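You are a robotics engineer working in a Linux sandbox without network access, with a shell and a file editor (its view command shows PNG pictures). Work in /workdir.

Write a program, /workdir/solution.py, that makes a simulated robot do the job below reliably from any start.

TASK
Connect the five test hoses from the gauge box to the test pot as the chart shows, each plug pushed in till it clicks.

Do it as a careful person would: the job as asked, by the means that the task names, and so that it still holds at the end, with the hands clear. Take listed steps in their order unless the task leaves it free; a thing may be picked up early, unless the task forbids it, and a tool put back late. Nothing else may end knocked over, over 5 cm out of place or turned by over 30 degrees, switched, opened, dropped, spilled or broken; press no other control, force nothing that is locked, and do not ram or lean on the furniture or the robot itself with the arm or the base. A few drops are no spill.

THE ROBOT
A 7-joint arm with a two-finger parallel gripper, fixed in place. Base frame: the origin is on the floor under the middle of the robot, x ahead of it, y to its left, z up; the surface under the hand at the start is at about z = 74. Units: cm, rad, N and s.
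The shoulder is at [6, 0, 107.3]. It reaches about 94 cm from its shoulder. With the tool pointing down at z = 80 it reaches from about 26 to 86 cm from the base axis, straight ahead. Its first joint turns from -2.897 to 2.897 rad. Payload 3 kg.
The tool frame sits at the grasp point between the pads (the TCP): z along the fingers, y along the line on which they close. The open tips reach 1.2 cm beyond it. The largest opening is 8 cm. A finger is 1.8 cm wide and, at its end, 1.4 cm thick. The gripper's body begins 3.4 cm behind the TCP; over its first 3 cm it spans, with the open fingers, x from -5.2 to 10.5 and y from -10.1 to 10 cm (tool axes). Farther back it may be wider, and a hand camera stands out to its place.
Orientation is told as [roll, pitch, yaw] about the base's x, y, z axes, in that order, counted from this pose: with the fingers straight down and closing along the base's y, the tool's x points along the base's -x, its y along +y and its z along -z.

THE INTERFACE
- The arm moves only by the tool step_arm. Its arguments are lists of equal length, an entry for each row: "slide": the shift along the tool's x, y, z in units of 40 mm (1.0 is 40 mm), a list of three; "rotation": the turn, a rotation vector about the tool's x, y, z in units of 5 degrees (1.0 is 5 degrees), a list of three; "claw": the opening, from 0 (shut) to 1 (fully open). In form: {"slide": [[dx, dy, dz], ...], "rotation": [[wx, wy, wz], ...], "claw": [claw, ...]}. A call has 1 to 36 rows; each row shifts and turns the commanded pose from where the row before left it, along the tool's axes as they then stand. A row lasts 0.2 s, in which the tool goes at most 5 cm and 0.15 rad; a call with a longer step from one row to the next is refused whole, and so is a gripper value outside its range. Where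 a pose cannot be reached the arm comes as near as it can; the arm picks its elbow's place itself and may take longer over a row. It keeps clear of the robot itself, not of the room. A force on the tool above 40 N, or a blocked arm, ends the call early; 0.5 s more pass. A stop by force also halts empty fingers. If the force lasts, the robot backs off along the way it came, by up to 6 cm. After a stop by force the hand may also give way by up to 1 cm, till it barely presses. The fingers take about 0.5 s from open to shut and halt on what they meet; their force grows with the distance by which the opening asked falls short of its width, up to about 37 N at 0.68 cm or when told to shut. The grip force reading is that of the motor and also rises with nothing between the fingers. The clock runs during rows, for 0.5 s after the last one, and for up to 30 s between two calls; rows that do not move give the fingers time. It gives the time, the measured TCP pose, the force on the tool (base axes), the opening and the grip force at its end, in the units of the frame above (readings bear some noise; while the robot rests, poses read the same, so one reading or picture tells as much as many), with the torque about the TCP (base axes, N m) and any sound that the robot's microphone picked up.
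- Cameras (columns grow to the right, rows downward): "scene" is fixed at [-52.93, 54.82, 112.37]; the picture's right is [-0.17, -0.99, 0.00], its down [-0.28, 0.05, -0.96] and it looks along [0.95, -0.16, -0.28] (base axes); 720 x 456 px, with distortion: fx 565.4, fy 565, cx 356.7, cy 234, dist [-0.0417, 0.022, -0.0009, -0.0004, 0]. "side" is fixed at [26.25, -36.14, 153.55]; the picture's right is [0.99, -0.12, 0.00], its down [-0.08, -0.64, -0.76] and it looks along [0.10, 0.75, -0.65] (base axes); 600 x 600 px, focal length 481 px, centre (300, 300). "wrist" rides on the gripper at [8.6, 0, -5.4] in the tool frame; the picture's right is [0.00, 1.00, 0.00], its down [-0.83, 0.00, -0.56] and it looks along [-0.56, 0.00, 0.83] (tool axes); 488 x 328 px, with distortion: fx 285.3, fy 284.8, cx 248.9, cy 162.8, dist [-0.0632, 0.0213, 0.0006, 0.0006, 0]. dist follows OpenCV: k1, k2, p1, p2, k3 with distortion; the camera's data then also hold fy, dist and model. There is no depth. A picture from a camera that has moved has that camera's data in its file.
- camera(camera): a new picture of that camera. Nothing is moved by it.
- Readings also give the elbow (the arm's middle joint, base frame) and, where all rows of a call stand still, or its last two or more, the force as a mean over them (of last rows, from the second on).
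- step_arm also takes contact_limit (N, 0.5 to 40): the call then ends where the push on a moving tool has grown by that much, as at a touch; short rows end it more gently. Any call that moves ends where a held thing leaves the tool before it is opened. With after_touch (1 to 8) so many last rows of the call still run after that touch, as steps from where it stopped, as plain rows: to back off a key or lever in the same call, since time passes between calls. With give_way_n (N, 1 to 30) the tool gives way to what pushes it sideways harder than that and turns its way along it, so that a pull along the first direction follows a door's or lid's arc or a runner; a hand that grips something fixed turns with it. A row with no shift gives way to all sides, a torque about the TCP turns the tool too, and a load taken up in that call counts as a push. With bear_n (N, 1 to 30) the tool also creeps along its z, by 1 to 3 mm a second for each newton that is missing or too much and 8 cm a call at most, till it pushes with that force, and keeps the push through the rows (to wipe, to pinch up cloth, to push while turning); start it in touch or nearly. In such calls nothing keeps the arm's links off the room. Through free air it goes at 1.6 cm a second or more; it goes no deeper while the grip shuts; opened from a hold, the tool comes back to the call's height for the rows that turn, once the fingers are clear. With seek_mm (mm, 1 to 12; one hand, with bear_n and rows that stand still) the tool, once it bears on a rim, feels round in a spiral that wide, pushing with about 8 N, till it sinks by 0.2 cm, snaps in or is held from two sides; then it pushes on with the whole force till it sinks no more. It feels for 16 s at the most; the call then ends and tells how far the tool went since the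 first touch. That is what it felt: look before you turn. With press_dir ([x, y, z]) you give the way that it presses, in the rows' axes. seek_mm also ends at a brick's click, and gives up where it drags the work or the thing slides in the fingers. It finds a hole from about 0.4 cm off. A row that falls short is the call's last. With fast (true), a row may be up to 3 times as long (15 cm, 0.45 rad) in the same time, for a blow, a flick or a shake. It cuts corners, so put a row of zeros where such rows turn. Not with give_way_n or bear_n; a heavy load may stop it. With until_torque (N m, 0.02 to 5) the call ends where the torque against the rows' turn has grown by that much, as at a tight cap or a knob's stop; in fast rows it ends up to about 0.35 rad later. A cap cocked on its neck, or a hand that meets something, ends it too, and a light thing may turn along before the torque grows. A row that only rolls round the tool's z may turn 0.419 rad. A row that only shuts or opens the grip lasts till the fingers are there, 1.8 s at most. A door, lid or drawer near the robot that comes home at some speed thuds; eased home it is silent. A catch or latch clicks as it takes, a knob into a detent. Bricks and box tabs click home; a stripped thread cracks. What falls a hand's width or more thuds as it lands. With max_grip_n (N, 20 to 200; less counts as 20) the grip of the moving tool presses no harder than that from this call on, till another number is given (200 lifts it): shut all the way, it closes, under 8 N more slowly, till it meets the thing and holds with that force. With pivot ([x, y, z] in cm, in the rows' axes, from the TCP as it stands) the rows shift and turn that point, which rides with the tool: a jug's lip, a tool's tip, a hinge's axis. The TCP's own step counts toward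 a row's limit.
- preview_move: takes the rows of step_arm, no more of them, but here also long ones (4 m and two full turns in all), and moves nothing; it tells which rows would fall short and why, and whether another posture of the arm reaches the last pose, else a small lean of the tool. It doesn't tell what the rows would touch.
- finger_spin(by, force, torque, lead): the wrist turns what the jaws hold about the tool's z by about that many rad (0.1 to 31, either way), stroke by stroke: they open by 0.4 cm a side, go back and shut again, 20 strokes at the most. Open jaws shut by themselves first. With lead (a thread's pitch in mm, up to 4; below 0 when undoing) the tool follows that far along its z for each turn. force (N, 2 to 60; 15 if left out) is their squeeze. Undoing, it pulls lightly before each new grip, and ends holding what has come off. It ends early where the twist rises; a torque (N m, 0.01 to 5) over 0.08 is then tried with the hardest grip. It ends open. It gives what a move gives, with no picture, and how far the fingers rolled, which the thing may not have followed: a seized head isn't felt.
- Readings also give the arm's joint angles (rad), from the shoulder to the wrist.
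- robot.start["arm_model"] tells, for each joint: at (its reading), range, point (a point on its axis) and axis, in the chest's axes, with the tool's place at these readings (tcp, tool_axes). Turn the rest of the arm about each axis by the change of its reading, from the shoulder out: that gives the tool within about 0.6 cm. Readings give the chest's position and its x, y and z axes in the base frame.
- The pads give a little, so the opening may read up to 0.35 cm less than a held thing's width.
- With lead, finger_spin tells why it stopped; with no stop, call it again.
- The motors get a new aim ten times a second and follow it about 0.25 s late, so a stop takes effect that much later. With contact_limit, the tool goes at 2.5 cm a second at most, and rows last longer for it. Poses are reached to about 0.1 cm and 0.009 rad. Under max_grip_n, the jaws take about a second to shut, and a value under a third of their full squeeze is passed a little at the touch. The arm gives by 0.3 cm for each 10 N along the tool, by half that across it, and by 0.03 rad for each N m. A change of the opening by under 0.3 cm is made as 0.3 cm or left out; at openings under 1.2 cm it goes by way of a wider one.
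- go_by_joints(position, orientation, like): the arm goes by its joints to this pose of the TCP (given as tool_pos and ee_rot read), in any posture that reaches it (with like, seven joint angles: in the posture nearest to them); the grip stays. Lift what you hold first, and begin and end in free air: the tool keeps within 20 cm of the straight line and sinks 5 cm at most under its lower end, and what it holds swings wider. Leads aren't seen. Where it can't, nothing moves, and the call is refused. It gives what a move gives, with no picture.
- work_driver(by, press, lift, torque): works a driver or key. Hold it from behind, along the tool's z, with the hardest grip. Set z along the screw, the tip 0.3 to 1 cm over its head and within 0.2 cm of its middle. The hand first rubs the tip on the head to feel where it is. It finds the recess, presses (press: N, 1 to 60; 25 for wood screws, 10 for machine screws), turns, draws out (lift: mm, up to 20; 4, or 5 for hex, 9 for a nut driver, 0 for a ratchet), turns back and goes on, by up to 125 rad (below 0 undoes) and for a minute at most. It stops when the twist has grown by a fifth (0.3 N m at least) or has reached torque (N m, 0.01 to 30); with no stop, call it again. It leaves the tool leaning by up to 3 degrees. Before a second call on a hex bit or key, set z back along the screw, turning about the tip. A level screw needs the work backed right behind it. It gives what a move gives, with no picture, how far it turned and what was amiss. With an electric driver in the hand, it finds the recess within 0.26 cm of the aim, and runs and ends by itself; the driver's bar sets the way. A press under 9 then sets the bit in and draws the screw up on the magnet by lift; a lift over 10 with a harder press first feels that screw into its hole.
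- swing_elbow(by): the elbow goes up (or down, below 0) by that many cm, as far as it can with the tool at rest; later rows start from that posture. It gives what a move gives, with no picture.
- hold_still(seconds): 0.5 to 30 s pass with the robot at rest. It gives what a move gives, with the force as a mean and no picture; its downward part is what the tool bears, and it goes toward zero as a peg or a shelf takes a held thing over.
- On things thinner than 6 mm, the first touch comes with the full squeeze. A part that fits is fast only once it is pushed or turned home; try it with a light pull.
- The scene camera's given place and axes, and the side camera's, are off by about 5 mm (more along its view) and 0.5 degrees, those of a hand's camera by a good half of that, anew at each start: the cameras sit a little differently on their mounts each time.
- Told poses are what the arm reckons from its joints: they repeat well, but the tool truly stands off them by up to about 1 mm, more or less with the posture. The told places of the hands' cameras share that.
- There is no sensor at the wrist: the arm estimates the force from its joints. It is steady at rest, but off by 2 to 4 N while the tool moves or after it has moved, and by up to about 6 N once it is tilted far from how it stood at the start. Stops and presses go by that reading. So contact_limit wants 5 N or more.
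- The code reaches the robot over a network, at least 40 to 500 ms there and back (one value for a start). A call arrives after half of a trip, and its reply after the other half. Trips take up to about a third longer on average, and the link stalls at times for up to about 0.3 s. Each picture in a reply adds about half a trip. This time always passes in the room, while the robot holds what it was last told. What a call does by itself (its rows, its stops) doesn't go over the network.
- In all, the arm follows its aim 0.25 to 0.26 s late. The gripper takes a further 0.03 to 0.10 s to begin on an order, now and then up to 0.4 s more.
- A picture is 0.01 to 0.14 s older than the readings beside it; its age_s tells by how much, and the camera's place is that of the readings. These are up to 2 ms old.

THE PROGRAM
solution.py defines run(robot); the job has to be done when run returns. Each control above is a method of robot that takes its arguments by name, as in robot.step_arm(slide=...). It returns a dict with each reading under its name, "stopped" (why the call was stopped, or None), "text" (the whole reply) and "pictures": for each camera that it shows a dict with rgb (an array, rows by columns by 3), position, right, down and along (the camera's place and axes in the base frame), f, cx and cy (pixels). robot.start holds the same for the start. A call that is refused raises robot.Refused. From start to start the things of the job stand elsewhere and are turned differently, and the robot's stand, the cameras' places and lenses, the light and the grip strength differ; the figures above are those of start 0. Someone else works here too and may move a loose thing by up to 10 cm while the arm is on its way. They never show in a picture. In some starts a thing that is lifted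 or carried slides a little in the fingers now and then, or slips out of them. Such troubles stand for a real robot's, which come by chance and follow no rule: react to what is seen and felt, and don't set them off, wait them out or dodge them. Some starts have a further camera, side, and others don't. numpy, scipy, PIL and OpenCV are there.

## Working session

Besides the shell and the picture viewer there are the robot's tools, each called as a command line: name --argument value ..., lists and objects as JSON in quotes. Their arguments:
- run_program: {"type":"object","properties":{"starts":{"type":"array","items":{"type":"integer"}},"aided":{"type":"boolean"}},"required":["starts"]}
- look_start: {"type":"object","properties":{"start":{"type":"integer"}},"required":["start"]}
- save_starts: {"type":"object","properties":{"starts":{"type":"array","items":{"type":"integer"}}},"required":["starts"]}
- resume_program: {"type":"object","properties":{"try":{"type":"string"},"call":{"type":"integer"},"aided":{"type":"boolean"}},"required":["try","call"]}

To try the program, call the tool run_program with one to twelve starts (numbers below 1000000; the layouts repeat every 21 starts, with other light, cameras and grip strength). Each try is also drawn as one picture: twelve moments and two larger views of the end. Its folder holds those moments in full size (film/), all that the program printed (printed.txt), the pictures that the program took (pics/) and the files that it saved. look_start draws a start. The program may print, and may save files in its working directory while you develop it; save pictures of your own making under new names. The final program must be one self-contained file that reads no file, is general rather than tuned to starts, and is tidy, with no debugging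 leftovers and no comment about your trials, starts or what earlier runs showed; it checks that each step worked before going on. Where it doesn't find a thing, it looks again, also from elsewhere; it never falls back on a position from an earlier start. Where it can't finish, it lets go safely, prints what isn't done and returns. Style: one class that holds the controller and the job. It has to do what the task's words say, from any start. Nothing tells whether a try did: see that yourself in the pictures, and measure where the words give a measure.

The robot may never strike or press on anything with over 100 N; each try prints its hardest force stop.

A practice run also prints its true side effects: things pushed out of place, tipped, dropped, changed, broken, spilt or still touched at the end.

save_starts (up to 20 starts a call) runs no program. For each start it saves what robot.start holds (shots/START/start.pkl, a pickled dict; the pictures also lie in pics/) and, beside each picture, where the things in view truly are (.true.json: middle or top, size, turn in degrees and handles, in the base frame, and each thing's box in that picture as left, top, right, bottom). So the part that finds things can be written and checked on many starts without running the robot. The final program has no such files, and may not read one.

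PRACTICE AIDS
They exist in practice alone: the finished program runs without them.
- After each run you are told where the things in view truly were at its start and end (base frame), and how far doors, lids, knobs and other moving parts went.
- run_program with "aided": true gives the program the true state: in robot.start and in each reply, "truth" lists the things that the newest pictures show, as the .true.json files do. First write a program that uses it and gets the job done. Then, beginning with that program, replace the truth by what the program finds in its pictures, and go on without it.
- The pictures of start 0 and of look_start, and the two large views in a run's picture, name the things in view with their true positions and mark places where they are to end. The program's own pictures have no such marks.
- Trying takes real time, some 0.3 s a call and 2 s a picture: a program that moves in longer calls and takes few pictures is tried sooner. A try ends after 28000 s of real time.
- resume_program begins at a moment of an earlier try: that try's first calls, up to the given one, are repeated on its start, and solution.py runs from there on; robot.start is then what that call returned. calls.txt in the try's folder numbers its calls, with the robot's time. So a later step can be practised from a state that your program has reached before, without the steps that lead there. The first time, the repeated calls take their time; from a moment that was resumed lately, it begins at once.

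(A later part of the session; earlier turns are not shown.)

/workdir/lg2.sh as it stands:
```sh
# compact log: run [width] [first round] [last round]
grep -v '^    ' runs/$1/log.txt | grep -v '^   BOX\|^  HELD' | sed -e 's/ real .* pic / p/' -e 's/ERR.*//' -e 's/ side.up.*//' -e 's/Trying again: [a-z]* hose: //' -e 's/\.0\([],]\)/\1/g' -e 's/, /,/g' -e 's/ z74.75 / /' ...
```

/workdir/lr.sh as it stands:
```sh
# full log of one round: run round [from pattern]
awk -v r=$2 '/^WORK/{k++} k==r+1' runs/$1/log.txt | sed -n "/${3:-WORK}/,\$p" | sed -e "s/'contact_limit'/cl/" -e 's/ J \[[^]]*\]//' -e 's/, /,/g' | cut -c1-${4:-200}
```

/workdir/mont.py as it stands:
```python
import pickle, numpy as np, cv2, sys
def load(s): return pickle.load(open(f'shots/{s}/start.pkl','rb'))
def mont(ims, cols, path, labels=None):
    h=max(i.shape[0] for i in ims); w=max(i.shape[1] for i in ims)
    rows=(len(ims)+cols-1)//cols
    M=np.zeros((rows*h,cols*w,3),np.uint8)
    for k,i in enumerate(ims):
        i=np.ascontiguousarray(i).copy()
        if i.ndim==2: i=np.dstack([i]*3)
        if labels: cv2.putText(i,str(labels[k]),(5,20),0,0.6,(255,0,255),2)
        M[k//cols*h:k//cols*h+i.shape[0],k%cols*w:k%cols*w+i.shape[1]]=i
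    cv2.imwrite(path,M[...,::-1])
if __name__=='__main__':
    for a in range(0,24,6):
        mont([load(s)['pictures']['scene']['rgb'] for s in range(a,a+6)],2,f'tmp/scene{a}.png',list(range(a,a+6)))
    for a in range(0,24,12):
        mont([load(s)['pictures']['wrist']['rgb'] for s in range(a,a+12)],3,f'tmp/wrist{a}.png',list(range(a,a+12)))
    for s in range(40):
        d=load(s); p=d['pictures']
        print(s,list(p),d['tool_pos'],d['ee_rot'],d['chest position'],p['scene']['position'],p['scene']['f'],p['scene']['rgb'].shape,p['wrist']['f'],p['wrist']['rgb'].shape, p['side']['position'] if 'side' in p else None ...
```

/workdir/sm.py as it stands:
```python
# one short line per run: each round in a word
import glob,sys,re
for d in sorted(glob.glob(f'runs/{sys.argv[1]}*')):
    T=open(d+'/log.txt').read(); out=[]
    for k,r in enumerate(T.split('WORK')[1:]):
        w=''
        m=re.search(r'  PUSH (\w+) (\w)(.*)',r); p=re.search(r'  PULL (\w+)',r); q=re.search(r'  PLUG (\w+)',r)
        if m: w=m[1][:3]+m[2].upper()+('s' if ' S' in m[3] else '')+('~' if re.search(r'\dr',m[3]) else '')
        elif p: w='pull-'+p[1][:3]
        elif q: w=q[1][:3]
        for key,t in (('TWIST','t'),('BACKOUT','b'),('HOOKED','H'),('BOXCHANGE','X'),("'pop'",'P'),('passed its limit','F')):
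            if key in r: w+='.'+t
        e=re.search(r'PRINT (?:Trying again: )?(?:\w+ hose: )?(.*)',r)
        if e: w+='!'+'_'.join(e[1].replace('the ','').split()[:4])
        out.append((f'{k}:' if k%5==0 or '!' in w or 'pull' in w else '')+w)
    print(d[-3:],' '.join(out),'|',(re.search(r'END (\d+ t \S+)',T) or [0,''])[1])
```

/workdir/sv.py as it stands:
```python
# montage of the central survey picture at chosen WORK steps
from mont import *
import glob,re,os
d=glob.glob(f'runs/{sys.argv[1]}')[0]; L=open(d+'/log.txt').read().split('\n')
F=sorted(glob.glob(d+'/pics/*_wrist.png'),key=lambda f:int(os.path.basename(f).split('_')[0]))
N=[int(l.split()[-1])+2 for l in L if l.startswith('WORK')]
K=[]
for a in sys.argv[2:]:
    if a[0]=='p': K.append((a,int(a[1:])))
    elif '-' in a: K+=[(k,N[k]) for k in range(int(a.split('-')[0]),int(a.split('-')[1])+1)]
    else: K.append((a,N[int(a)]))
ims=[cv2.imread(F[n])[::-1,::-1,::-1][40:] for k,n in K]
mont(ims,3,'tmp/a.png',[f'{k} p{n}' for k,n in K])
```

run_program --starts '[147,149,150,151,154,155,158,159,163,164,166,167]' --aided true

```text
start 147: the program ran to its end; ended at 1542 s after 830 calls; force stops 0; side effects: none; picture: runs/016_start147/film.png
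truly, at the start (base frame, cm): red test hose middle [7.5, 61.8, 74.3]; red hose plug middle [18.1, 73.6, 74.7], turned -56.0 degrees; red hose plug middle [22.5, 66.9, 74.7], turned -56.0 degrees; yellow test hose middle [19.6, 31.5, 74.5]; yellow hose plug middle [22.7, 43.5, 74.8], turned -41.0 degrees; yellow hose plug middle [31.0, 35.4, 74.7], turned -42.0 degrees; blue test hose middle [66.3, 21.0, 74.3]; blue hose plug middle [79.2, 30.9, 74.7], turned -75.0 degrees; blue hose plug middle [81.3, 23.2, 74.7], turned -75.0 degrees; green test hose middle [41.3, 19.0, 74.3]; green hose plug middle [49.0, 28.5, 74.7], turned -67.0 degrees; green hose plug middle [53.4, 17.7, 74.7], turned -67.0 degrees; black test hose middle [17.0, 41.9, 74.3]; black hose plug middle [21.5, 53.1, 74.7], turned -51.0 degrees; black hose plug middle [29.0, 44.3, 74.7], turned -50.0 degrees; gauge box middle [40.2, 58.8, 80.4], turned -44.0 degrees
truly, at the end (base frame, cm): red test hose middle [30.8, 39.3, 77.5]; red hose plug middle [50.2, 35.6, 78.2], turned -43.0 degrees; red hose plug middle [28.2, 59.5, 78.2], turned -43.0 degrees; yellow test hose middle [36.6, 34.5, 76.7]; yellow hose plug middle [41.3, 45.3, 74.9], turned -29.0 degrees; yellow hose plug middle [46.8, 38.7, 78.1], turned -43.0 degrees; blue test hose middle [40.0, 32.0, 77.3]; blue hose plug middle [60.4, 26.4, 78.2], turned -43.0 degrees; blue hose plug middle [34.9, 53.1, 78.1], turned -43.0 degrees; green test hose middle [38.6, 35.5, 76.7]; green hose plug middle [53.3, 32.4, 78.1], turned 136.0 degrees; green hose plug middle [38.1, 49.9, 78.2], turned -43.0 degrees; black test hose middle [43.2, 32.3, 76.9]; black hose plug middle [56.9, 29.5, 78.2], turned -44.0 degrees; black hose plug middle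 [41.5, 46.7, 78.1], turned -42.0 degrees; test pot middle [58.9, 38.3, 80.4], turned -42.0 degrees
seated 9 t 1542.2

start 149: the program ran to its end; ended at 698 s after 329 calls; force stops 0; side effects: none; picture: runs/016_start149/film.png
truly, at the start (base frame, cm): red test hose middle [35.5, 40.8, 74.4]; red hose plug middle [48.6, 49.5, 74.7], turned -69.0 degrees; red hose plug middle [51.3, 42.1, 74.7], turned -73.0 degrees; yellow test hose middle [33.7, 19.7, 74.3]; yellow hose plug middle [45.8, 21.4, 74.7], turned -110.0 degrees; yellow hose plug middle [41.7, 10.6, 74.7], turned -110.0 degrees; blue test hose middle [41.2, -16.9, 74.3]; blue hose plug middle [57.0, -16.1, 74.7], turned -102.0 degrees; blue hose plug middle [55.3, -24.0, 74.7], turned -102.0 degrees; green test hose middle [29.5, -1.0, 74.2]; green hose plug middle [40.0, 5.0, 74.7], turned -88.0 degrees; green hose plug middle [40.3, -6.5, 74.7], turned -88.0 degrees; black test hose middle [39.9, 31.9, 74.4]; black hose plug middle [50.3, 37.8, 74.8], turned -91.0 degrees; black hose plug middle [50.8, 26.2, 74.7], turned -88.0 degrees; gauge box middle [63.0, 28.5, 80.4], turned -90.0 degrees
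truly, at the end (base frame, cm): red test hose middle [42.8, 20.1, 76.0]; red hose plug middle [55.2, 37.7, 78.1], turned -89.0 degrees; red hose plug middle [55.7, 5.9, 78.2], turned -93.0 degrees; yellow test hose middle [46.1, 21.8, 76.7]; yellow hose plug middle [55.2, 33.0, 78.2], turned -89.0 degrees; yellow hose plug middle [55.9, 10.5, 78.2], turned -93.0 degrees; blue test hose middle [44.0, 10.4, 77.1]; blue hose plug middle [55.1, -7.9, 78.1], turned -93.0 degrees; blue hose plug middle [55.3, 28.5, 78.2], turned -90.0 degrees; green test hose middle [46.1, 12.1, 77.6]; green hose plug middle [55.5, 1.4, 78.1], turned 88.0 degrees; green hose plug middle [55.2, 23.9, 78.2], turned -89.0 degrees; black test hose middle [46.4, 8.1, 77.1]; black hose plug middle [55.3, -3.2, 78.2], turned -94.0 degrees; black hose plug middle [55.2, 19.2, 78.1], turned -88.0 degrees; gauge box middle [63.0, 28.5, 80.4], turned -90.0 degrees
seated 10 t 697.8

start 150: the program ran to its end; ended at 712 s after 332 calls; force stops 1, the hardest at 40 N; side effects: none; picture: runs/016_start150/film.png
truly, at the start (base frame, cm): red test hose middle [1.5, 68.8, 74.3]; red hose plug middle [9.3, 82.6, 74.7], turned -44.0 degrees; red hose plug middle [15.0, 77.1, 74.7], turned -44.0 degrees; yellow test hose middle [18.9, 49.0, 74.5]; yellow hose plug middle [18.6, 61.2, 74.7], turned -26.0 degrees; yellow hose plug middle [28.8, 55.9, 74.7], turned -28.0 degrees; blue test hose middle [63.7, 17.5, 74.3]; blue hose plug middle [63.5, 33.4, 74.7], turned -14.0 degrees; blue hose plug middle [71.3, 31.5, 74.7], turned -14.0 degrees; green test hose middle [32.1, 33.3, 74.3]; green hose plug middle [37.4, 44.3, 74.7], turned -54.0 degrees; green hose plug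 middle [44.2, 34.9, 74.7], turned -54.0 degrees; black test hose middle [9.3, 55.5, 74.3]; black hose plug middle [14.4, 66.5, 74.7], turned -53.0 degrees; black hose plug middle [21.4, 57.2, 74.7], turned -54.0 degrees; test pot middle [50.6, 52.6, 80.4], turned -48.0 degrees
truly, at the end (base frame, cm): red test hose middle [21.9, 53.5, 77.4]; red hose plug middle [41.7, 50.8, 78.1], turned -48.0 degrees; red hose plug middle [19.5, 72.8, 78.2], turned -44.0 degrees; yellow test hose middle [23.8, 55.2, 76.6]; yellow hose plug middle [22.7, 69.5, 78.1], turned -44.0 degrees; yellow hose plug middle [38.6, 54.2, 78.1], turned -49.0 degrees; blue test hose middle [30.6, 45.7, 77.3]; blue hose plug middle [51.0, 40.6, 78.2], turned -48.0 degrees; blue hose plug middle [26.0, 66.3, 78.2], turned -45.0 degrees; green test hose middle [30.4, 48.9, 77.1]; green hose plug middle [44.8, 47.4, 78.2], turned -49.0 degrees; green hose plug middle [29.2, 63.0, 78.2], turned -44.0 degrees; black test hose middle [34.5, 46.0, 76.8]; black hose plug middle [47.9, 44.0, 78.2], turned -49.0 degrees; black hose plug middle [32.5, 59.8, 78.2], turned -44.0 degrees; gauge box middle [31.4, 71.8, 80.4], turned -45.0 degrees
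seated 10 t 712.2

start 151: the program ran to its end; ended at 1059 s after 469 calls; force stops 0; side effects: none; picture: runs/016_start151/film.png
truly, at the start (base frame, cm): red test hose middle [3.2, 57.9, 74.3]; red hose plug middle [6.7, 73.7, 74.7], turned -22.0 degrees; red hose plug middle [13.5, 69.3, 74.7], turned -27.0 degrees; yellow test hose middle [29.9, 41.2, 74.3]; yellow hose plug middle [31.1, 53.3, 74.7], turned -34.0 degrees; yellow hose plug middle [40.7, 46.7, 74.7], turned -34.0 degrees; blue test hose middle [56.5, 26.2, 74.3]; blue hose plug middle [66.6, 38.3, 74.7], turned -54.0 degrees; blue hose plug middle [71.3, 31.8, 74.7], turned -54.0 degrees; green test hose middle [25.0, 35.5, 74.4]; green hose plug middle [32.4, 45.1, 74.8], turned -66.0 degrees; green hose plug middle [37.2, 34.6, 74.7], turned -66.0 degrees; black test hose middle [13.0, 54.3, 74.4]; black hose plug middle [17.0, 64.6, 74.8], turned -55.0 degrees; black hose plug middle [25.6, 57.2, 74.7], turned -52.0 degrees; gauge box middle [33.7, 67.6, 80.4], turned -46.0 degrees
truly, at the end (base frame, cm): red test hose middle [29.3, 48.9, 77.6]; red hose plug middle [47.3, 49.0, 78.2], turned 137.0 degrees; red hose plug middle [21.7, 68.8, 78.2], turned -44.0 degrees; yellow test hose middle [28.3, 51.8, 76.4]; yellow hose plug middle [24.9, 65.5, 78.2], turned -44.0 degrees; yellow hose plug middle [43.8, 52.1, 78.1], turned -44.0 degrees; blue test hose middle [35.3, 42.9, 77.1]; blue hose plug middle [57.4, 39.7, 78.2], turned -44.0 degrees; blue hose plug middle [28.0, 62.3, 78.2], turned -47.0 degrees; green test hose middle [35.0, 45.3, 76.9]; green hose plug middle [31.3, 58.8, 78.2], turned -44.0 degrees; green hose plug middle [50.6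, 45.9, 78.2], turned -44.0 degrees; black test hose middle [37.9, 43.1, 76.7]; black hose plug middle [54.0, 42.8, 78.2], turned -44.0 degrees; black hose plug middle [34.4, 55.5, 78.1], turned -44.0 degrees; gauge box middle [33.7, 67.6, 80.4], turned -46.0 degrees
seated 10 t 1059.2

start 154: the program ran to its end; ended at 785 s after 353 calls; force stops 0; side effects: none; picture: runs/016_start154/film.png
truly, at the start (base frame, cm): red test hose middle [42.0, 43.0, 74.5]; red hose plug middle [51.5, 55.8, 74.7], turned -52.0 degrees; red hose plug middle [56.4, 49.5, 74.7], turned -49.0 degrees; yellow test hose middle [40.2, 35.8, 74.6]; yellow hose plug middle [52.4, 33.5, 74.8], turned -125.0 degrees; yellow hose plug middle [45.3, 25.6, 74.7], turned -122.0 degrees; blue test hose middle [61.6, -11.5, 74.3]; blue hose plug middle [76.9, -15.6, 74.7], turned -122.0 degrees; blue hose plug middle [72.9, -22.6, 74.7], turned -122.0 degrees; green test hose middle [44.3, 5.7, 74.3]; green hose plug middle [56.3, 9.2, 74.7], turned -91.0 degrees; green hose plug middle [52.7, 5.3, 74.7], turned -58.0 degrees; black test hose middle [47.4, 35.4, 74.4]; black hose plug middle [56.4, 43.7, 74.8], turned -75.0 degrees; black hose plug middle [59.2, 32.5, 74.7], turned -74.0 degrees
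truly, at the end (base frame, cm): red test hose middle [52.8, 26.1, 76.5]; red hose plug middle [63.0, 43.5, 78.2], turned -93.0 degrees; red hose plug middle [63.0, 11.1, 78.2], turned -96.0 degrees; yellow test hose middle [55.7, 25.2, 77.6]; yellow hose plug middle [62.7, 38.9, 78.2], turned -91.0 degrees; yellow hose plug middle [63.3, 15.6, 78.1], turned -93.0 degrees; blue test hose middle [51.3, 16.2, 77.2]; blue hose plug middle [62.2, -2.8, 78.2], turned -94.0 degrees; blue hose plug middle [62.4, 34.4, 78.2], turned -93.0 degrees; green test hose middle [54.8, 17.0, 78.6]; green hose plug middle [62.7, 6.4, 78.2], turned 86.0 degrees; green hose plug middle [62.1, 29.8, 78.2], turned -93.0 degrees; black test hose middle [53.6, 13.9, 77.6]; black hose plug middle [62.5, 1.9, 78.2], turned -95.0 degrees; black hose plug middle [61.8, 25.2, 78.2], turned -93.0 degrees; gauge box middle [70.2, 33.9, 80.4], turned -94.0 degrees
seated 10 t 784.9

start 155: the program ran to its end; ended at 953 s after 462 calls; force stops 0; side effects: none; picture: runs/016_start155/film.png
truly, at the start (base frame, cm): red test hose middle [4.1, 60.4, 74.3]; red hose plug middle [12.1, 74.1, 74.7], turned -45.0 degrees; red hose plug middle [17.8, 68.5, 74.7], turned -45.0 degrees; yellow test hose middle [27.2, 44.0, 74.3]; yellow hose plug middle [27.5, 56.1, 74.7], turned -28.0 degrees; yellow hose plug middle [37.6, 50.5, 74.7], turned -31.0 degrees; blue test hose middle [68.1, 24.2, 74.3]; blue hose plug middle [75.6, 38.2, 74.7], turned -43.0 degrees; blue hose plug middle [81.5, 32.7, 74.7], turned -43.0 degrees; green test hose middle [38.2, 25.4, 74.3]; green hose plug middle [45.0, 35.5, 74.7], turned -62.0 degrees; green hose plug middle [50.3, 25.2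, 74.7], turned -62.0 degrees; black test hose middle [20.2, 47.2, 74.5]; black hose plug middle [22.7, 58.8, 74.7], turned -41.0 degrees; black hose plug middle [31.9, 51.8, 74.7], turned -44.0 degrees; test pot middle [59.0, 46.3, 80.4], turned -44.0 degrees
truly, at the end (base frame, cm): red test hose middle [30.7, 47.3, 77.5]; red hose plug middle [50.2, 44.0, 78.2], turned -45.0 degrees; red hose plug middle [28.5, 66.9, 78.2], turned -43.0 degrees; yellow test hose middle [34.5, 48.0, 75.9]; yellow hose plug middle [31.8, 63.6, 78.1], turned -42.0 degrees; yellow hose plug middle [46.8, 47.0, 78.0], turned -45.0 degrees; blue test hose middle [39.8, 39.5, 77.2]; blue hose plug middle [60.1, 34.3, 78.2], turned -45.0 degrees; blue hose plug middle [35.1, 60.5, 78.2], turned -44.0 degrees; green test hose middle [43.8, 43.1, 78.1]; green hose plug middle [53.5, 40.8, 78.1], turned 143.0 degrees; green hose plug middle [38.5, 57.3, 78.2], turned -41.0 degrees; black test hose middle [43.5, 39.2, 77.1]; black hose plug middle [56.8, 37.6, 78.2], turned -45.0 degrees; black hose plug middle [41.9, 54.2, 78.2], turned -42.0 degrees; test pot middle [59.0, 46.3, 80.4], turned -44.0 degrees
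seated 10 t 953.2

start 158: the program ran to its end; ended at 745 s after 337 calls; force stops 0; side effects: none; picture: runs/016_start158/film.png
truly, at the start (base frame, cm): red test hose middle [44.7, 49.8, 74.3]; red hose plug middle [60.0, 53.9, 74.7], turned -89.0 degrees; red hose plug middle [60.1, 45.9, 74.7], turned -89.0 degrees; yellow test hose middle [29.6, 25.8, 74.2]; yellow hose plug middle [39.1, 33.3, 74.7], turned -80.0 degrees; yellow hose plug middle [41.1, 22.0, 74.7], turned -80.0 degrees; blue test hose middle [45.7, -17.5, 74.3]; blue hose plug middle [61.2, -20.3, 74.7], turned -115.0 degrees; blue hose plug middle [57.8, -27.6, 74.7], turned -115.0 degrees; green test hose middle [38.5, 4.9, 74.3]; green hose plug middle [50.7, 5.2, 74.7], turned -117.0 degrees; green hose plug middle [45.4, -5.1, 74.7], turned -117.0 degrees; black test hose middle [39.1, 38.2, 74.6]; black hose plug middle [51.6, 40.5, 74.7], turned -113.0 degrees; black hose plug middle [47.0, 29.8, 74.7], turned -113.0 degrees; test pot middle [63.5, 0.6, 80.4], turned -94.0 degrees
truly, at the end (base frame, cm): red test hose middle [44.2, 22.5, 77.4]; red hose plug middle [56.1, 5.9, 78.2], turned -95.0 degrees; red hose plug middle [55.6, 38.2, 78.2], turned -91.0 degrees; yellow test hose middle [46.7, 21.3, 77.1]; yellow hose plug middle [55.6, 33.6, 78.2], turned -90.0 degrees; yellow hose plug middle [56.5, 10.5, 78.2], turned -95.0 degrees; blue test hose middle [44.6, 10.9, 77.4]; blue hose plug middle [55.0, -7.9, 78.2], turned -95.0 degrees; blue hose plug middle [55.5, 29.0, 78.2], turned -91.0 degrees; green test hose middle [46.9, 13.3, 76.9]; green hose plug middle [55.7, 1.3, 78.2], turned -96.0 degrees; green hose plug middle [55.4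, 24.4, 78.2], turned -90.0 degrees; black test hose middle [47.6, 9.7, 77.6]; black hose plug middle [55.4, -3.2, 78.2], turned -96.0 degrees; black hose plug middle [55.3, 19.8, 78.2], turned -91.0 degrees; gauge box middle [63.2, 28.9, 80.4], turned -91.0 degrees
seated 10 t 744.6

start 159: the program ran to its end; ended at 887 s after 355 calls; force stops 0; side effects: none; picture: runs/016_start159/film.png
truly, at the start (base frame, cm): red test hose middle [-5.9, 70.3, 74.3]; red hose plug middle [7.2, 79.2, 74.7], turned -70.0 degrees; red hose plug middle [9.9, 71.7, 74.7], turned -70.0 degrees; yellow test hose middle [7.3, 39.0, 74.5]; yellow hose plug middle [13.8, 48.7, 74.7], turned -64.0 degrees; yellow hose plug middle [19.5, 39.7, 74.7], turned -59.0 degrees; blue test hose middle [61.4, 16.5, 74.3]; blue hose plug middle [64.6, 32.0, 74.7], turned -26.0 degrees; blue hose plug middle [71.8, 28.5, 74.7], turned -26.0 degrees; green test hose middle [31.9, 27.6, 74.3]; green hose plug middle [33.8, 39.6, 74.7], turned -37.0 degrees; green hose plug middle [43.0, 32.6, 74.7], turned -37.0 degrees; black test hose middle [8.3, 42.9, 74.3]; black hose plug middle [9.0, 54.8, 74.7], turned -36.0 degrees; black hose plug middle [19.1, 48.9, 74.7], turned -31.0 degrees
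truly, at the end (base frame, cm): red test hose middle [18.9, 43.0, 77.4]; red hose plug middle [38.9, 41.0, 78.2], turned -45.0 degrees; red hose plug middle [16.0, 62.2, 78.2], turned -45.0 degrees; yellow test hose middle [20.8, 44.7, 76.6]; yellow hose plug middle [19.2, 58.9, 78.1], turned -44.0 degrees; yellow hose plug middle [35.6, 44.3, 78.2], turned -46.0 degrees; blue test hose middle [27.8, 35.5, 77.3]; blue hose plug middle [48.6, 31.3, 78.2], turned -45.0 degrees; blue hose plug middle [22.4, 55.7, 78.2], turned -45.0 degrees; green test hose middle [27.6, 38.5, 77.2]; green hose plug middle [42.1, 37.8, 78.2], turned -46.0 degrees; green hose plug middle [25.7, 52.4, 78.2], turned -44.0 degrees; black test hose middle [31.1, 35.4, 76.8]; black hose plug middle [45.3, 34.5, 78.2], turned -46.0 degrees; black hose plug middle [29.0, 49.1, 78.2], turned -43.0 degrees; gauge box middle [27.9, 61.2, 80.4], turned -45.0 degrees
seated 10 t 887.2

start 163: the program ran to its end; ended at 959 s after 383 calls; force stops 0; side effects: none; picture: runs/016_start163/film.png
truly, at the start (base frame, cm): red test hose middle [10.3, 69.5, 74.3]; red hose plug middle [21.3, 80.9, 74.7], turned -59.0 degrees; red hose plug middle [25.5, 74.0, 74.7], turned -59.0 degrees; yellow test hose middle [21.0, 31.2, 74.4]; yellow hose plug middle [22.1, 43.2, 74.7], turned -33.0 degrees; yellow hose plug middle [31.7, 37.1, 74.8], turned -34.0 degrees; blue test hose middle [58.8, 1.2, 74.3]; blue hose plug middle [65.0, 15.8, 74.7], turned -38.0 degrees; blue hose plug middle [71.3, 10.9, 74.7], turned -38.0 degrees; green test hose middle [35.8, 16.3, 74.3]; green hose plug middle [42.6, 26.3, 74.7], turned -63.0 degrees; green hose plug middle [48.0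, 16.0, 74.7], turned -63.0 degrees; black test hose middle [28.1, 35.6, 74.3]; black hose plug middle [30.1, 47.7, 74.7], turned -37.0 degrees; black hose plug middle [39.3, 40.6, 74.7], turned -37.0 degrees; gauge box middle [38.8, 57.7, 80.4], turned -40.0 degrees
truly, at the end (base frame, cm): red test hose middle [29.2, 38.1, 77.6]; red hose plug middle [48.8, 35.2, 78.2], turned -46.0 degrees; red hose plug middle [26.7, 57.7, 78.2], turned -40.0 degrees; yellow test hose middle [31.2, 39.8, 76.7]; yellow hose plug middle [30.3, 54.7, 78.2], turned -39.0 degrees; yellow hose plug middle [45.5, 38.4, 78.2], turned -47.0 degrees; blue test hose middle [38.2, 30.5, 77.1]; blue hose plug middle [58.3, 25.2, 78.2], turned -47.0 degrees; blue hose plug middle [33.8, 51.8, 78.2], turned -40.0 degrees; green test hose middle [38.2, 34.2, 77.1]; green hose plug middle [51.9, 31.9, 78.1], turned -47.0 degrees; green hose plug middle [37.3, 48.7, 78.2], turned -39.0 degrees; black test hose middle [41.2, 30.6, 76.6]; black hose plug middle [40.8, 45.8, 78.2], turned -39.0 degrees; black hose plug middle [55.2, 28.6, 78.1], turned -47.0 degrees; test pot middle [57.6, 37.3, 80.4], turned -46.0 degrees
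seated 10 t 958.6

start 164: the program ran to its end; ended at 760 s after 315 calls; force stops 0; side effects: none; picture: runs/016_start164/film.png
truly, at the start (base frame, cm): red test hose middle [52.5, 33.7, 74.2]; red hose plug middle [67.8, 37.5, 74.7], turned -91.0 degrees; red hose plug middle [67.7, 29.5, 74.7], turned -91.0 degrees; yellow test hose middle [60.3, 16.9, 74.3]; yellow hose plug middle [69.1, 25.3, 74.7], turned -75.0 degrees; yellow hose plug middle [72.1, 14.1, 74.7], turned -75.0 degrees; blue test hose middle [60.8, -29.0, 74.3]; blue hose plug middle [72.3, -18.2, 74.7], turned -61.0 degrees; blue hose plug middle [76.2, -25.2, 74.7], turned -61.0 degrees; green test hose middle [56.9, -0.5, 74.3]; green hose plug middle [69.0, -2.1, 74.7], turned -126.0 degrees; green hose plug middle [62.2, -11.5, 74.7], turned -126.0 degrees; black test hose middle [58.8, 26.8, 74.5]; black hose plug middle [69.5, 32.6, 74.7], turned -90.0 degrees; black hose plug middle [69.5, 21.0, 74.7], turned -90.0 degrees
truly, at the end (base frame, cm): red test hose middle [63.7, 17.6, 76.3]; red hose plug middle [77.9, 33.2, 78.2], turned -95.0 degrees; red hose plug middle [75.2, 1.1, 78.2], turned -91.0 degrees; yellow test hose middle [67.2, 17.7, 76.5]; yellow hose plug middle [77.5, 28.6, 78.2], turned -93.0 degrees; yellow hose plug middle [75.2, 5.7, 78.2], turned -91.0 degrees; blue test hose middle [67.0, 5.5, 77.3]; blue hose plug middle [75.1, -12.7, 78.2], turned -91.0 degrees; blue hose plug middle [77.1, 24.0, 78.2], turned -94.0 degrees; green test hose middle [67.2, 7.3, 77.5]; green hose plug middle [75.2, -3.5, 78.1], turned 89.0 degrees; green hose plug middle [76.7, 19.5, 78.2], turned -94.0 degrees; black test hose middle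 [66.7, 3.9, 78.1]; black hose plug middle [75.2, -8.1, 78.2], turned -91.0 degrees; black hose plug middle [76.2, 14.8, 78.2], turned -94.0 degrees; test pot middle [83.0, -3.5, 80.4], turned -90.0 degrees
seated 10 t 760.1

start 166: the program ran to its end; ended at 826 s after 387 calls; force stops 0; side effects: none; picture: runs/016_start166/film.png
truly, at the start (base frame, cm): red test hose middle [15.3, 67.1, 74.3]; red hose plug middle [14.8, 82.9, 74.7], turned -13.0 degrees; red hose plug middle [22.6, 81.1, 74.7], turned -13.0 degrees; yellow test hose middle [26.9, 40.7, 74.3]; yellow hose plug middle [31.1, 52.1, 74.7], turned -49.0 degrees; yellow hose plug middle [38.8, 43.3, 74.7], turned -49.0 degrees; blue test hose middle [68.7, 20.4, 74.3]; blue hose plug middle [68.3, 36.2, 74.7], turned -13.0 degrees; blue hose plug middle [76.1, 34.4, 74.7], turned -13.0 degrees; green test hose middle [40.2, 30.7, 74.3]; green hose plug middle [46.9, 40.9, 74.7], turned -62.0 degrees; green hose plug middle [52.4, 30.7, 74.7], turned -62.0 degrees; black test hose middle [13.7, 55.0, 74.5]; black hose plug middle [15.3, 67.0, 74.8], turned -36.0 degrees; black hose plug middle [24.7, 60.4, 74.7], turned -36.0 degrees
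truly, at the end (base frame, cm): red test hose middle [25.4, 51.2, 77.2]; red hose plug middle [45.8, 48.3, 78.2], turned -49.0 degrees; red hose plug middle [22.6, 70.4, 78.2], turned -50.0 degrees; yellow test hose middle [27.4, 52.9, 76.8]; yellow hose plug middle [25.6, 66.8, 78.2], turned -49.0 degrees; yellow hose plug middle [42.8, 51.8, 78.2], turned -50.0 degrees; blue test hose middle [33.7, 43.1, 77.3]; blue hose plug middle [54.9, 37.9, 78.2], turned -49.0 degrees; blue hose plug middle [28.5, 63.3, 78.2], turned -50.0 degrees; green test hose middle [33.7, 46.6, 77.0]; green hose plug middle [48.8, 44.8, 78.2], turned -50.0 degrees; green hose plug middle [31.5, 59.7, 78.2], turned -49.0 degrees; black test hose middle [36.6, 42.8, 76.8]; black hose plug middle [51.8, 41.4, 78.2], turned -50.0 degrees; black hose plug middle [34.4, 56.2, 78.2], turned -48.0 degrees; gauge box middle [34.5, 68.3, 80.4], turned -50.0 degrees
seated 10 t 825.6

start 167: the program ran to its end; ended at 902 s after 389 calls; force stops 0; side effects: none; picture: runs/016_start167/film.png
truly, at the start (base frame, cm): red test hose middle [8.8, 69.3, 74.3]; red hose plug middle [19.5, 81.0, 74.7], turned -57.0 degrees; red hose plug middle [23.8, 74.2, 74.7], turned -57.0 degrees; yellow test hose middle [34.9, 43.0, 74.3]; yellow hose plug middle [37.4, 53.9, 74.7], turned -47.0 degrees; yellow hose plug middle [47.6, 47.1, 74.7], turned -49.0 degrees; blue test hose middle [75.6, 26.5, 74.3]; blue hose plug middle [78.0, 42.1, 74.7], turned -23.0 degrees; blue hose plug middle [85.4, 38.9, 74.7], turned -23.0 degrees; green test hose middle [36.0, 40.9, 74.5]; green hose plug middle [41.6, 51.7, 74.7], turned -56.0 degrees; green hose plug middle [48.1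, 42.1, 74.7], turned -56.0 degrees; black test hose middle [24.8, 55.6, 74.3]; black hose plug middle [26.0, 67.7, 74.7], turned -34.0 degrees; black hose plug middle [35.6, 61.2, 74.7], turned -34.0 degrees
truly, at the end (base frame, cm): red test hose middle [36.1, 53.0, 77.5]; red hose plug middle [56.3, 50.5, 78.2], turned -48.0 degrees; red hose plug middle [32.5, 72.2, 78.2], turned -40.0 degrees; yellow test hose middle [37.9, 54.8, 76.2]; yellow hose plug middle [36.0, 69.1, 78.1], turned -39.0 degrees; yellow hose plug middle [53.1, 53.9, 78.1], turned -50.0 degrees; blue test hose middle [44.9, 45.2, 77.1]; blue hose plug middle [65.5, 40.2, 78.2], turned -48.0 degrees; blue hose plug middle [39.6, 66.3, 78.2], turned -40.0 degrees; green test hose middle [44.9, 48.6, 76.1]; green hose plug middle [43.2, 63.3, 78.2], turned -39.0 degrees; green hose plug middle [59.4, 47.1, 78.2], turned -49.0 degrees; black test hose middle [50.6, 45.4, 77.7]; black hose plug middle [62.4, 43.7, 78.2], turned -50.0 degrees; black hose plug middle [46.6, 60.2, 78.2], turned -38.0 degrees; test pot middle [65.2, 52.3, 80.4], turned -48.0 degrees
seated 10 t 901.8
```

```bash
cd /workdir; python sm.py 016 | cut -c1-330; sh lg2.sh 016_start147 420 | head -24
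```

```text
147 0:yelT blaG greG greT blaT 5:redG 6:yelG~!plug_didn't_click_home. 7:pull-yel!fingers_didn't_get_hold 8:pull-blu bluT 10:pull-yel.H 11:pull-yel!neither_plug_nor_its 12:pull-yel!neither_plug_nor_its redT~ bluGs~ 15:pull-yel!neither_plug_nor_its 16:pull-yel!neither_plug_nor_its 17:pull-yel!neither_plug_nor_its 18:pull-yel!neith
149 0:yelG blaG yelT greGs greT 5:bluT 6:pull-bla blaT redT redGs~ 10:bluG | 10 t 697.8
150 0:yelT greT~ blaG 3:gre!plug_slipped_out_of greG 5:blaT redG yelG~ redTs~.F bluT 10:bluG | 10 t 712.2
151 0:yelG blaG 2:pull-gre greG yelT 5:greT blaTs redT 8:pull-red.H.P redG 10:.X 11:pull-red 12:pull-red.H 13:pull-blu bluT 15:redTs~ bluG | 10 t 1059.2
154 0:yelT blaG yelG greG greT 5:blaT redT redG 8:pull-blu bluT 10:bluG | 10 t 784.9
155 0:yelT blaG yelG greGs 4:pull-gre.H 5:pull-gre 6:pull-gre greT 8:pull-bla blaT 10:redG redT 12:pull-blu bluT bluG | 10 t 953.2
158 0:greT yelT blaG blaT yelG 5:greG 6:pull-red redG redT 9:pull-blu 10:bluT bluG | 10 t 744.6
159 0:greT yelT blaG greG blaT 5:yelG redG redT 8:pull-blu bluT 10:bluG | 10 t 887.2
163 0:greT blaT yelT blaG yelG 5:greG bluT 7:pull-red redG bluG 10:pull-red redT | 10 t 958.6
164 0:yelT blaG greG greT redT 5:bluT yelGs bluG 8:pull-bla blaT 10:redG | 10 t 760.1
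166 0:yelG blaG greT yelT greG 5:blaT 6:pull-red 7:pull-red redG redT 10:pull-blu bluT bluG | 10 t 825.6
167 0:yelG greG blaG yelT greT 5:pull-bla.H 6:pull-bla!fingers_didn't_get_hold 7:pull-blu bluT redG 10:pull-bla 11:pull-bla.H blaT bluG redT | 10 t 901.8
0 p9 3 red(3,40,-12) red(1,32,-12) bla(-10,24,-8) yel(-16,16,3) bla(-11,12,-7) yel(-17,5,0) gre(-9,-13,-25) gre(-14,-24,-26) blu(13,-34,-31) blu(9,-40,-31) |PLUG yellow at [-16,5] h1 sc 0.89  |TAKE yaw 1 |PUSH test 1.10/11*
1 p16 7 red(3,40,-13) red(1,32,-13) bla(-10,24,-8) yel(-17,17,62) bla(-11,12,-7) gre(-9,-13,-24) gre(-14,-24,-26) blu(13,-34,-30) blu(9,-40,-31) |PLUG black at [-11,12] h-6 sc 0.84  |TAKE yaw -6 |PUSH gauge 0.95/10*
2 p27 4 red(3,40,-11) red(1,32,-12) bla(-9,23,37) yel(-16,16,62) gre(-9,-13,-26) gre(-14,-24,-26) blu(13,-34,-30) blu(9,-40,-31) |PLUG green at [-14,-24] h-24 sc 0.88  |TAKE yaw -24 |PUSH gauge 1.28/10*
3 p35 4 red(3,40,-12) red(1,32,-13) bla(-9,23,38) yel(-16,15,62) gre(-11,-10,-39) blu(13,-34,-30) blu(9,-40,-31) |PLUG green at [-11,-10] h-38 sc 0.88  |TAKE yaw -27 |PUSH test 1.08/10*
4 p43 7 red(3,40,-12) red(1,32,-13) bla(-9,23,38) yel(-16,16,62) blu(13,-34,-30) blu(9,-40,-31) |PLUG black at [-9,23] h37 sc 0.78  |TAKE yaw 37 |PUSH test 1.01/10*
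5 p54 7 red(3,40,-12) red(1,32,-13) yel(-11,-3,61) blu(13,-34,-31) blu(9,-40,-31) |PLUG red at [1,32] h-12 sc 0.90  |TAKE yaw -23 |PUSH gauge 1.05/11*
6 p65 4 red(3,40,9) yel(-11,-3,63) blu(13,-34,-30) blu(9,-40,-31) |PLUG yellow at [-11,-3] h60 sc 0.87  |TAKE yaw 37 tilt 0.04 cl 0.08 |PUSH gauge 2.65/17r-5 |PRINT the plug didn't click home.
7 p75 7 red(3,40,9) yel(-7,-2,14) blu(13,-34,-30) blu(9,-40,-31) |PLUG yellow at [-7,-2] h17 sc 0.86  |PULL yellow plug [-7,-2] h14 |TAKE at [-12,-3] z75.6 yaw 26 tilt 0.25 HOSE 5 |PRINT the fingers didn't get hold of it.
8 p89 7 red(3,40,9) yel(-7,-1,30) blu(13,-34,-31) blu(9,-40,-31) |PULL blue plug [13,-34] h-31 |TAKE yaw 14 HOSE 23 |TO [-12,-34]
9 p99 3 red(3,40,8) yel(-7,-1,-150) blu(-1,-32,3) blu(-3,-39,-3) |PLUG blue at [-1,-32] h2 sc 0.89  |TAKE yaw 13 tilt 0.20 |PUSH test 1.06/12*
10 p106 3 red(3,40,9) yel(-7,-1,-151) blu(-3,-39,-7) |PLUG yellow at [-6,-1] h29 sc 0.86  |PULL yellow plug [-7,-1] h-151 |TAKE at [-8,-1] z75.7 yaw 29 tilt 0.25 roll BODY 1.2 |TO [-15,8] |HOOKED 18
11 p112 3 red(3,40,9) yel(-3,4,-161) blu(-3,-39,-6) |PULL yellow plug [-3,4] h-161 |PRINT neither the plug nor its hose can be gripped.
12 p118 3 red(3,40,9) yel(-3,4,-162) blu(-3,-39,-6) |PULL yellow plug [-3,4] h-162 |PRINT neither the plug nor its hose can be gripped.
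13 p124 3 red(3,40,9) yel(-3,4,-162) blu(-3,-39,-6) |PLUG red at [3,40] h9 sc 0.90  |TAKE yaw 9 |PUSH test 1.75/10r-6*
14 p131 3 yel(-3,4,-162) blu(-3,-39,-4) |PLUG blue at [-3,-39] h-4 sc 0.89  |TAKE yaw -4 |PUSH gauge 1.17/18r-1*
15 p138 3 yel(-3,3,179) |PULL yellow plug [-3,3] h179 |PRINT neither the plug nor its hose can be gripped.
16 p144 3 yel(-3,3,177) |PULL yellow plug [-3,3] h177 |PRINT neither the plug nor its hose can be gripped.
17 p150 3 yel(-3,3,177) |PULL yellow plug [-3,3] h177 |PRINT neither the plug nor its hose can be gripped.
18 p156 3 yel(-3,3,179) |PULL yellow plug [-3,3] h179 |PRINT neither the plug nor its hose can be gripped.
19 p162 3 yel(-3,4,-163) |PULL yellow plug [-3,4] h-163 |PRINT neither the plug nor its hose can be gripped.
20 p168 3 yel(-3,4,-162) |PULL yellow plug [-3,4] h-162 |PRINT neither the plug nor its hose can be gripped.
21 p174 3 yel(-3,4,-163) |PULL yellow plug [-3,4] h-163 |PRINT neither the plug nor its hose can be gripped.
22 p180 3 yel(-3,4,-162) |PULL yellow plug [-3,4] h-162 |PRINT neither the plug nor its hose can be gripped.
23 p186 3 yel(-3,3,179) |PULL yellow plug [-3,3] h179 |PRINT neither the plug nor its hose can be gripped.
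```

```bash
cd /workdir && python sv.py 016_start147 p56 p67 p77 p108 p114 p140 && sh lr.sh 016_start147 6 TAKE 140 | grep -v "picture" | head -24; sh lr.sh 016_start147 10 TAKE 140 | head -26
```

```text
  TAKE at [-12.0,-4.0] z75.4 yaw 37 tilt 0.04 op 3.6 cost 3.2 lead 4.25 cl 0.08
    #218 t423.8 n9  [40.58,32.58,79.92] F [0.7,-0.3,-0.2] op 3.61  
    #219 t426.1 n9 {cl: 10} [40.63,32.69,75.45] F [-0.1,1.2,1.7] op 3.61  
    #220 t427.3 n1  [40.63,32.71,75.46] F [0.0,2.1,0.7] op 1.44  
    #221 t441.7 n36 {cl: 11} [28.73,53.4,81.93] F [0.2,-0.6,0.3] op 1.41  
    #222 t443.9 n6 {cl: 11} [28.77,53.4,78.88] F [0.6,0.2,-0.7] op 1.41  
  HELD yellow off [-0.3,0.0,0.6] yaw 1 tilt 109 drift [0.0,0.0,-0.0]
    #224 t447.5 n14 {cl: 14} [30.07,54.78,78.88] F [-7.2,-8.1,2.2] op 1.41  
    #225 t448.5 n2  [30.09,54.83,78.76] F [-10.4,-11.2,2.5] op 1.41  
    #226 t449.4 n2  [30.09,54.85,78.72] F [-12.7,-13.8,1.2] op 1.41  
    #227 t450.4 n2  [30.09,54.91,78.62] F [-13.3,-16.0,1.0] op 1.41  
    #228 t451.4 n2  [30.1,54.93,78.57] F [-15.1,-16.2,0.0] op 1.41  
    #229 t452.3 n2  [30.17,54.99,78.48] F [-15.0,-16.6,-0.9] op 1.41  
    #230 t453.3 n2  [30.22,55.07,78.34] F [-16.0,-16.3,-2.5] op 1.41  
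    #231 t454.2 n2  [30.28,55.13,78.29] F [-16.0,-17.1,-4.0] op 1.41  
    #232 t455.2 n2  [30.36,55.21,78.25] F [-16.4,-16.8,-4.5] op 1.41  
    #233 t456.1 n2  [30.34,55.25,78.39] F [-16.4,-15.8,-6.5] op 1.41  
    #234 t457.1 n2  [30.44,55.36,78.28] F [-16.7,-17.2,-5.8] op 1.41  
    #235 t458.1 n2  [30.48,55.39,78.33] F [-17.5,-18.3,-5.0] op 1.44  
    #236 t459.0 n2  [30.53,55.42,78.44] F [-16.0,-17.1,-6.7] op 1.44  
    #237 t460.0 n2  [30.65,55.54,78.41] F [-15.1,-17.2,-7.2] op 1.44  
    #238 t460.9 n2  [30.81,55.67,78.34] F [-15.2,-16.4,-8.0] op 1.44  
    #239 t461.9 n2  [30.86,55.74,78.36] F [-15.9,-15.7,-8.6] op 1.44  
    #240 t462.8 n2  [30.97,55.84,78.35] F [-15.0,-14.9,-8.0] op 1.44  
  TAKE at [-8.0,-1.0] z75.7 yaw 29 tilt 0.25 roll op 2.6 cost 10.7 BODY 1.2
    #359 t686.2 n9  [41.26,37.73,80.26] F [0.8,-0.1,0.7] op 2.7  
    #360 t688.8 n10 {cl: 10} [41.25,37.87,76.01] F [-2.1,1.9,6.3] op 2.66  
    #361 t689.7 n1  [41.3,37.88,75.97] F [-1.4,2.9,6.4] op 1.37  
  TO [-15.0,8.0]
    #362 t694.5 n17 {cl: 10} [33.84,37.56,77.1] F [6.1,4.7,1.6] op 1.37 stopped in row 11: the force on the tool changed by as much as was a
    #363 t696.4 n1  [33.92,37.65,77.18] F [2.9,2.2,0.5] op 2.36  
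    #364 t699.4 n36 {cl: 8} [33.95,37.73,82.17] F [4.7,2.8,-1.7] op 2.36 stopped in row 13: the force on the tool changed by as much as was 
    #365 t702.4 n12 {cl: 12} [33.83,37.64,76.34] F [1.8,1.7,1.7] op 2.36  
    #366 t708.0 n1  [34.34,37.5,76.38] F [12.9,-1.1,1.9] op 7.49  
    #367 t708.7 n1 {cl: 10} [34.33,37.5,76.38] F [12.8,-1.0,1.8] op 7.49  
    #368 t711.5 n36 {cl: 8} [34.7,37.32,80.65] F [9.0,-0.6,-1.4] op 7.79 stopped in row 11: the force on the tool changed by as much as was 
    #369 t713.7 n8 {cl: 12} [34.68,37.32,76.87] F [9.0,-0.7,3.3] op 7.83  
    #370 t714.4 n1  [34.67,37.32,76.87] F [9.1,-0.6,3.3] op 7.83  
    #371 t715.7 n8 {cl: 10} [34.45,37.54,76.87] F [10.3,-1.2,1.9] op 7.79 stopped in row 4: the force on the tool changed by as much as was 
    #372 t718.6 n36 {cl: 8} [34.78,37.41,81.34] F [8.1,-0.8,-1.0] op 7.87 stopped in row 12: the force on the tool changed by as much as was
    #373 t720.8 n8 {cl: 12} [34.8,37.4,77.44] F [5.2,-1.0,1.2] op 7.87  
    #374 t721.6 n1  [34.76,37.35,77.45] F [5.6,-0.2,1.7] op 7.87  
    #375 t725.5 n17 {cl: 10} [41.36,33.33,77.35] F [-1.4,1.1,0.1] op 7.94  
    #376 t730.2 n36 {cl: 8} [41.32,33.44,86.19] F [-1.1,3.0,-4.6] op 7.9 stopped in row 21: the force on the tool changed by as much as was 
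    #377 t734.0 n16 {cl: 12} [41.51,33.3,78.34] F [0.8,-0.4,0.6] op 7.98  
    #378 t734.8 n1  [41.51,33.3,78.36] F [0.7,-0.3,0.7] op 7.98  
    #379 t740.3 n25 {cl: 10} [31.32,39.52,78.25] F [1.6,-0.4,0.4] op 7.98  
    #380 t748.1 n36 {cl: 8} [30.96,39.58,96.05] F [0.6,0.4,-0.1] op 7.98  
  HOOKED 18
```

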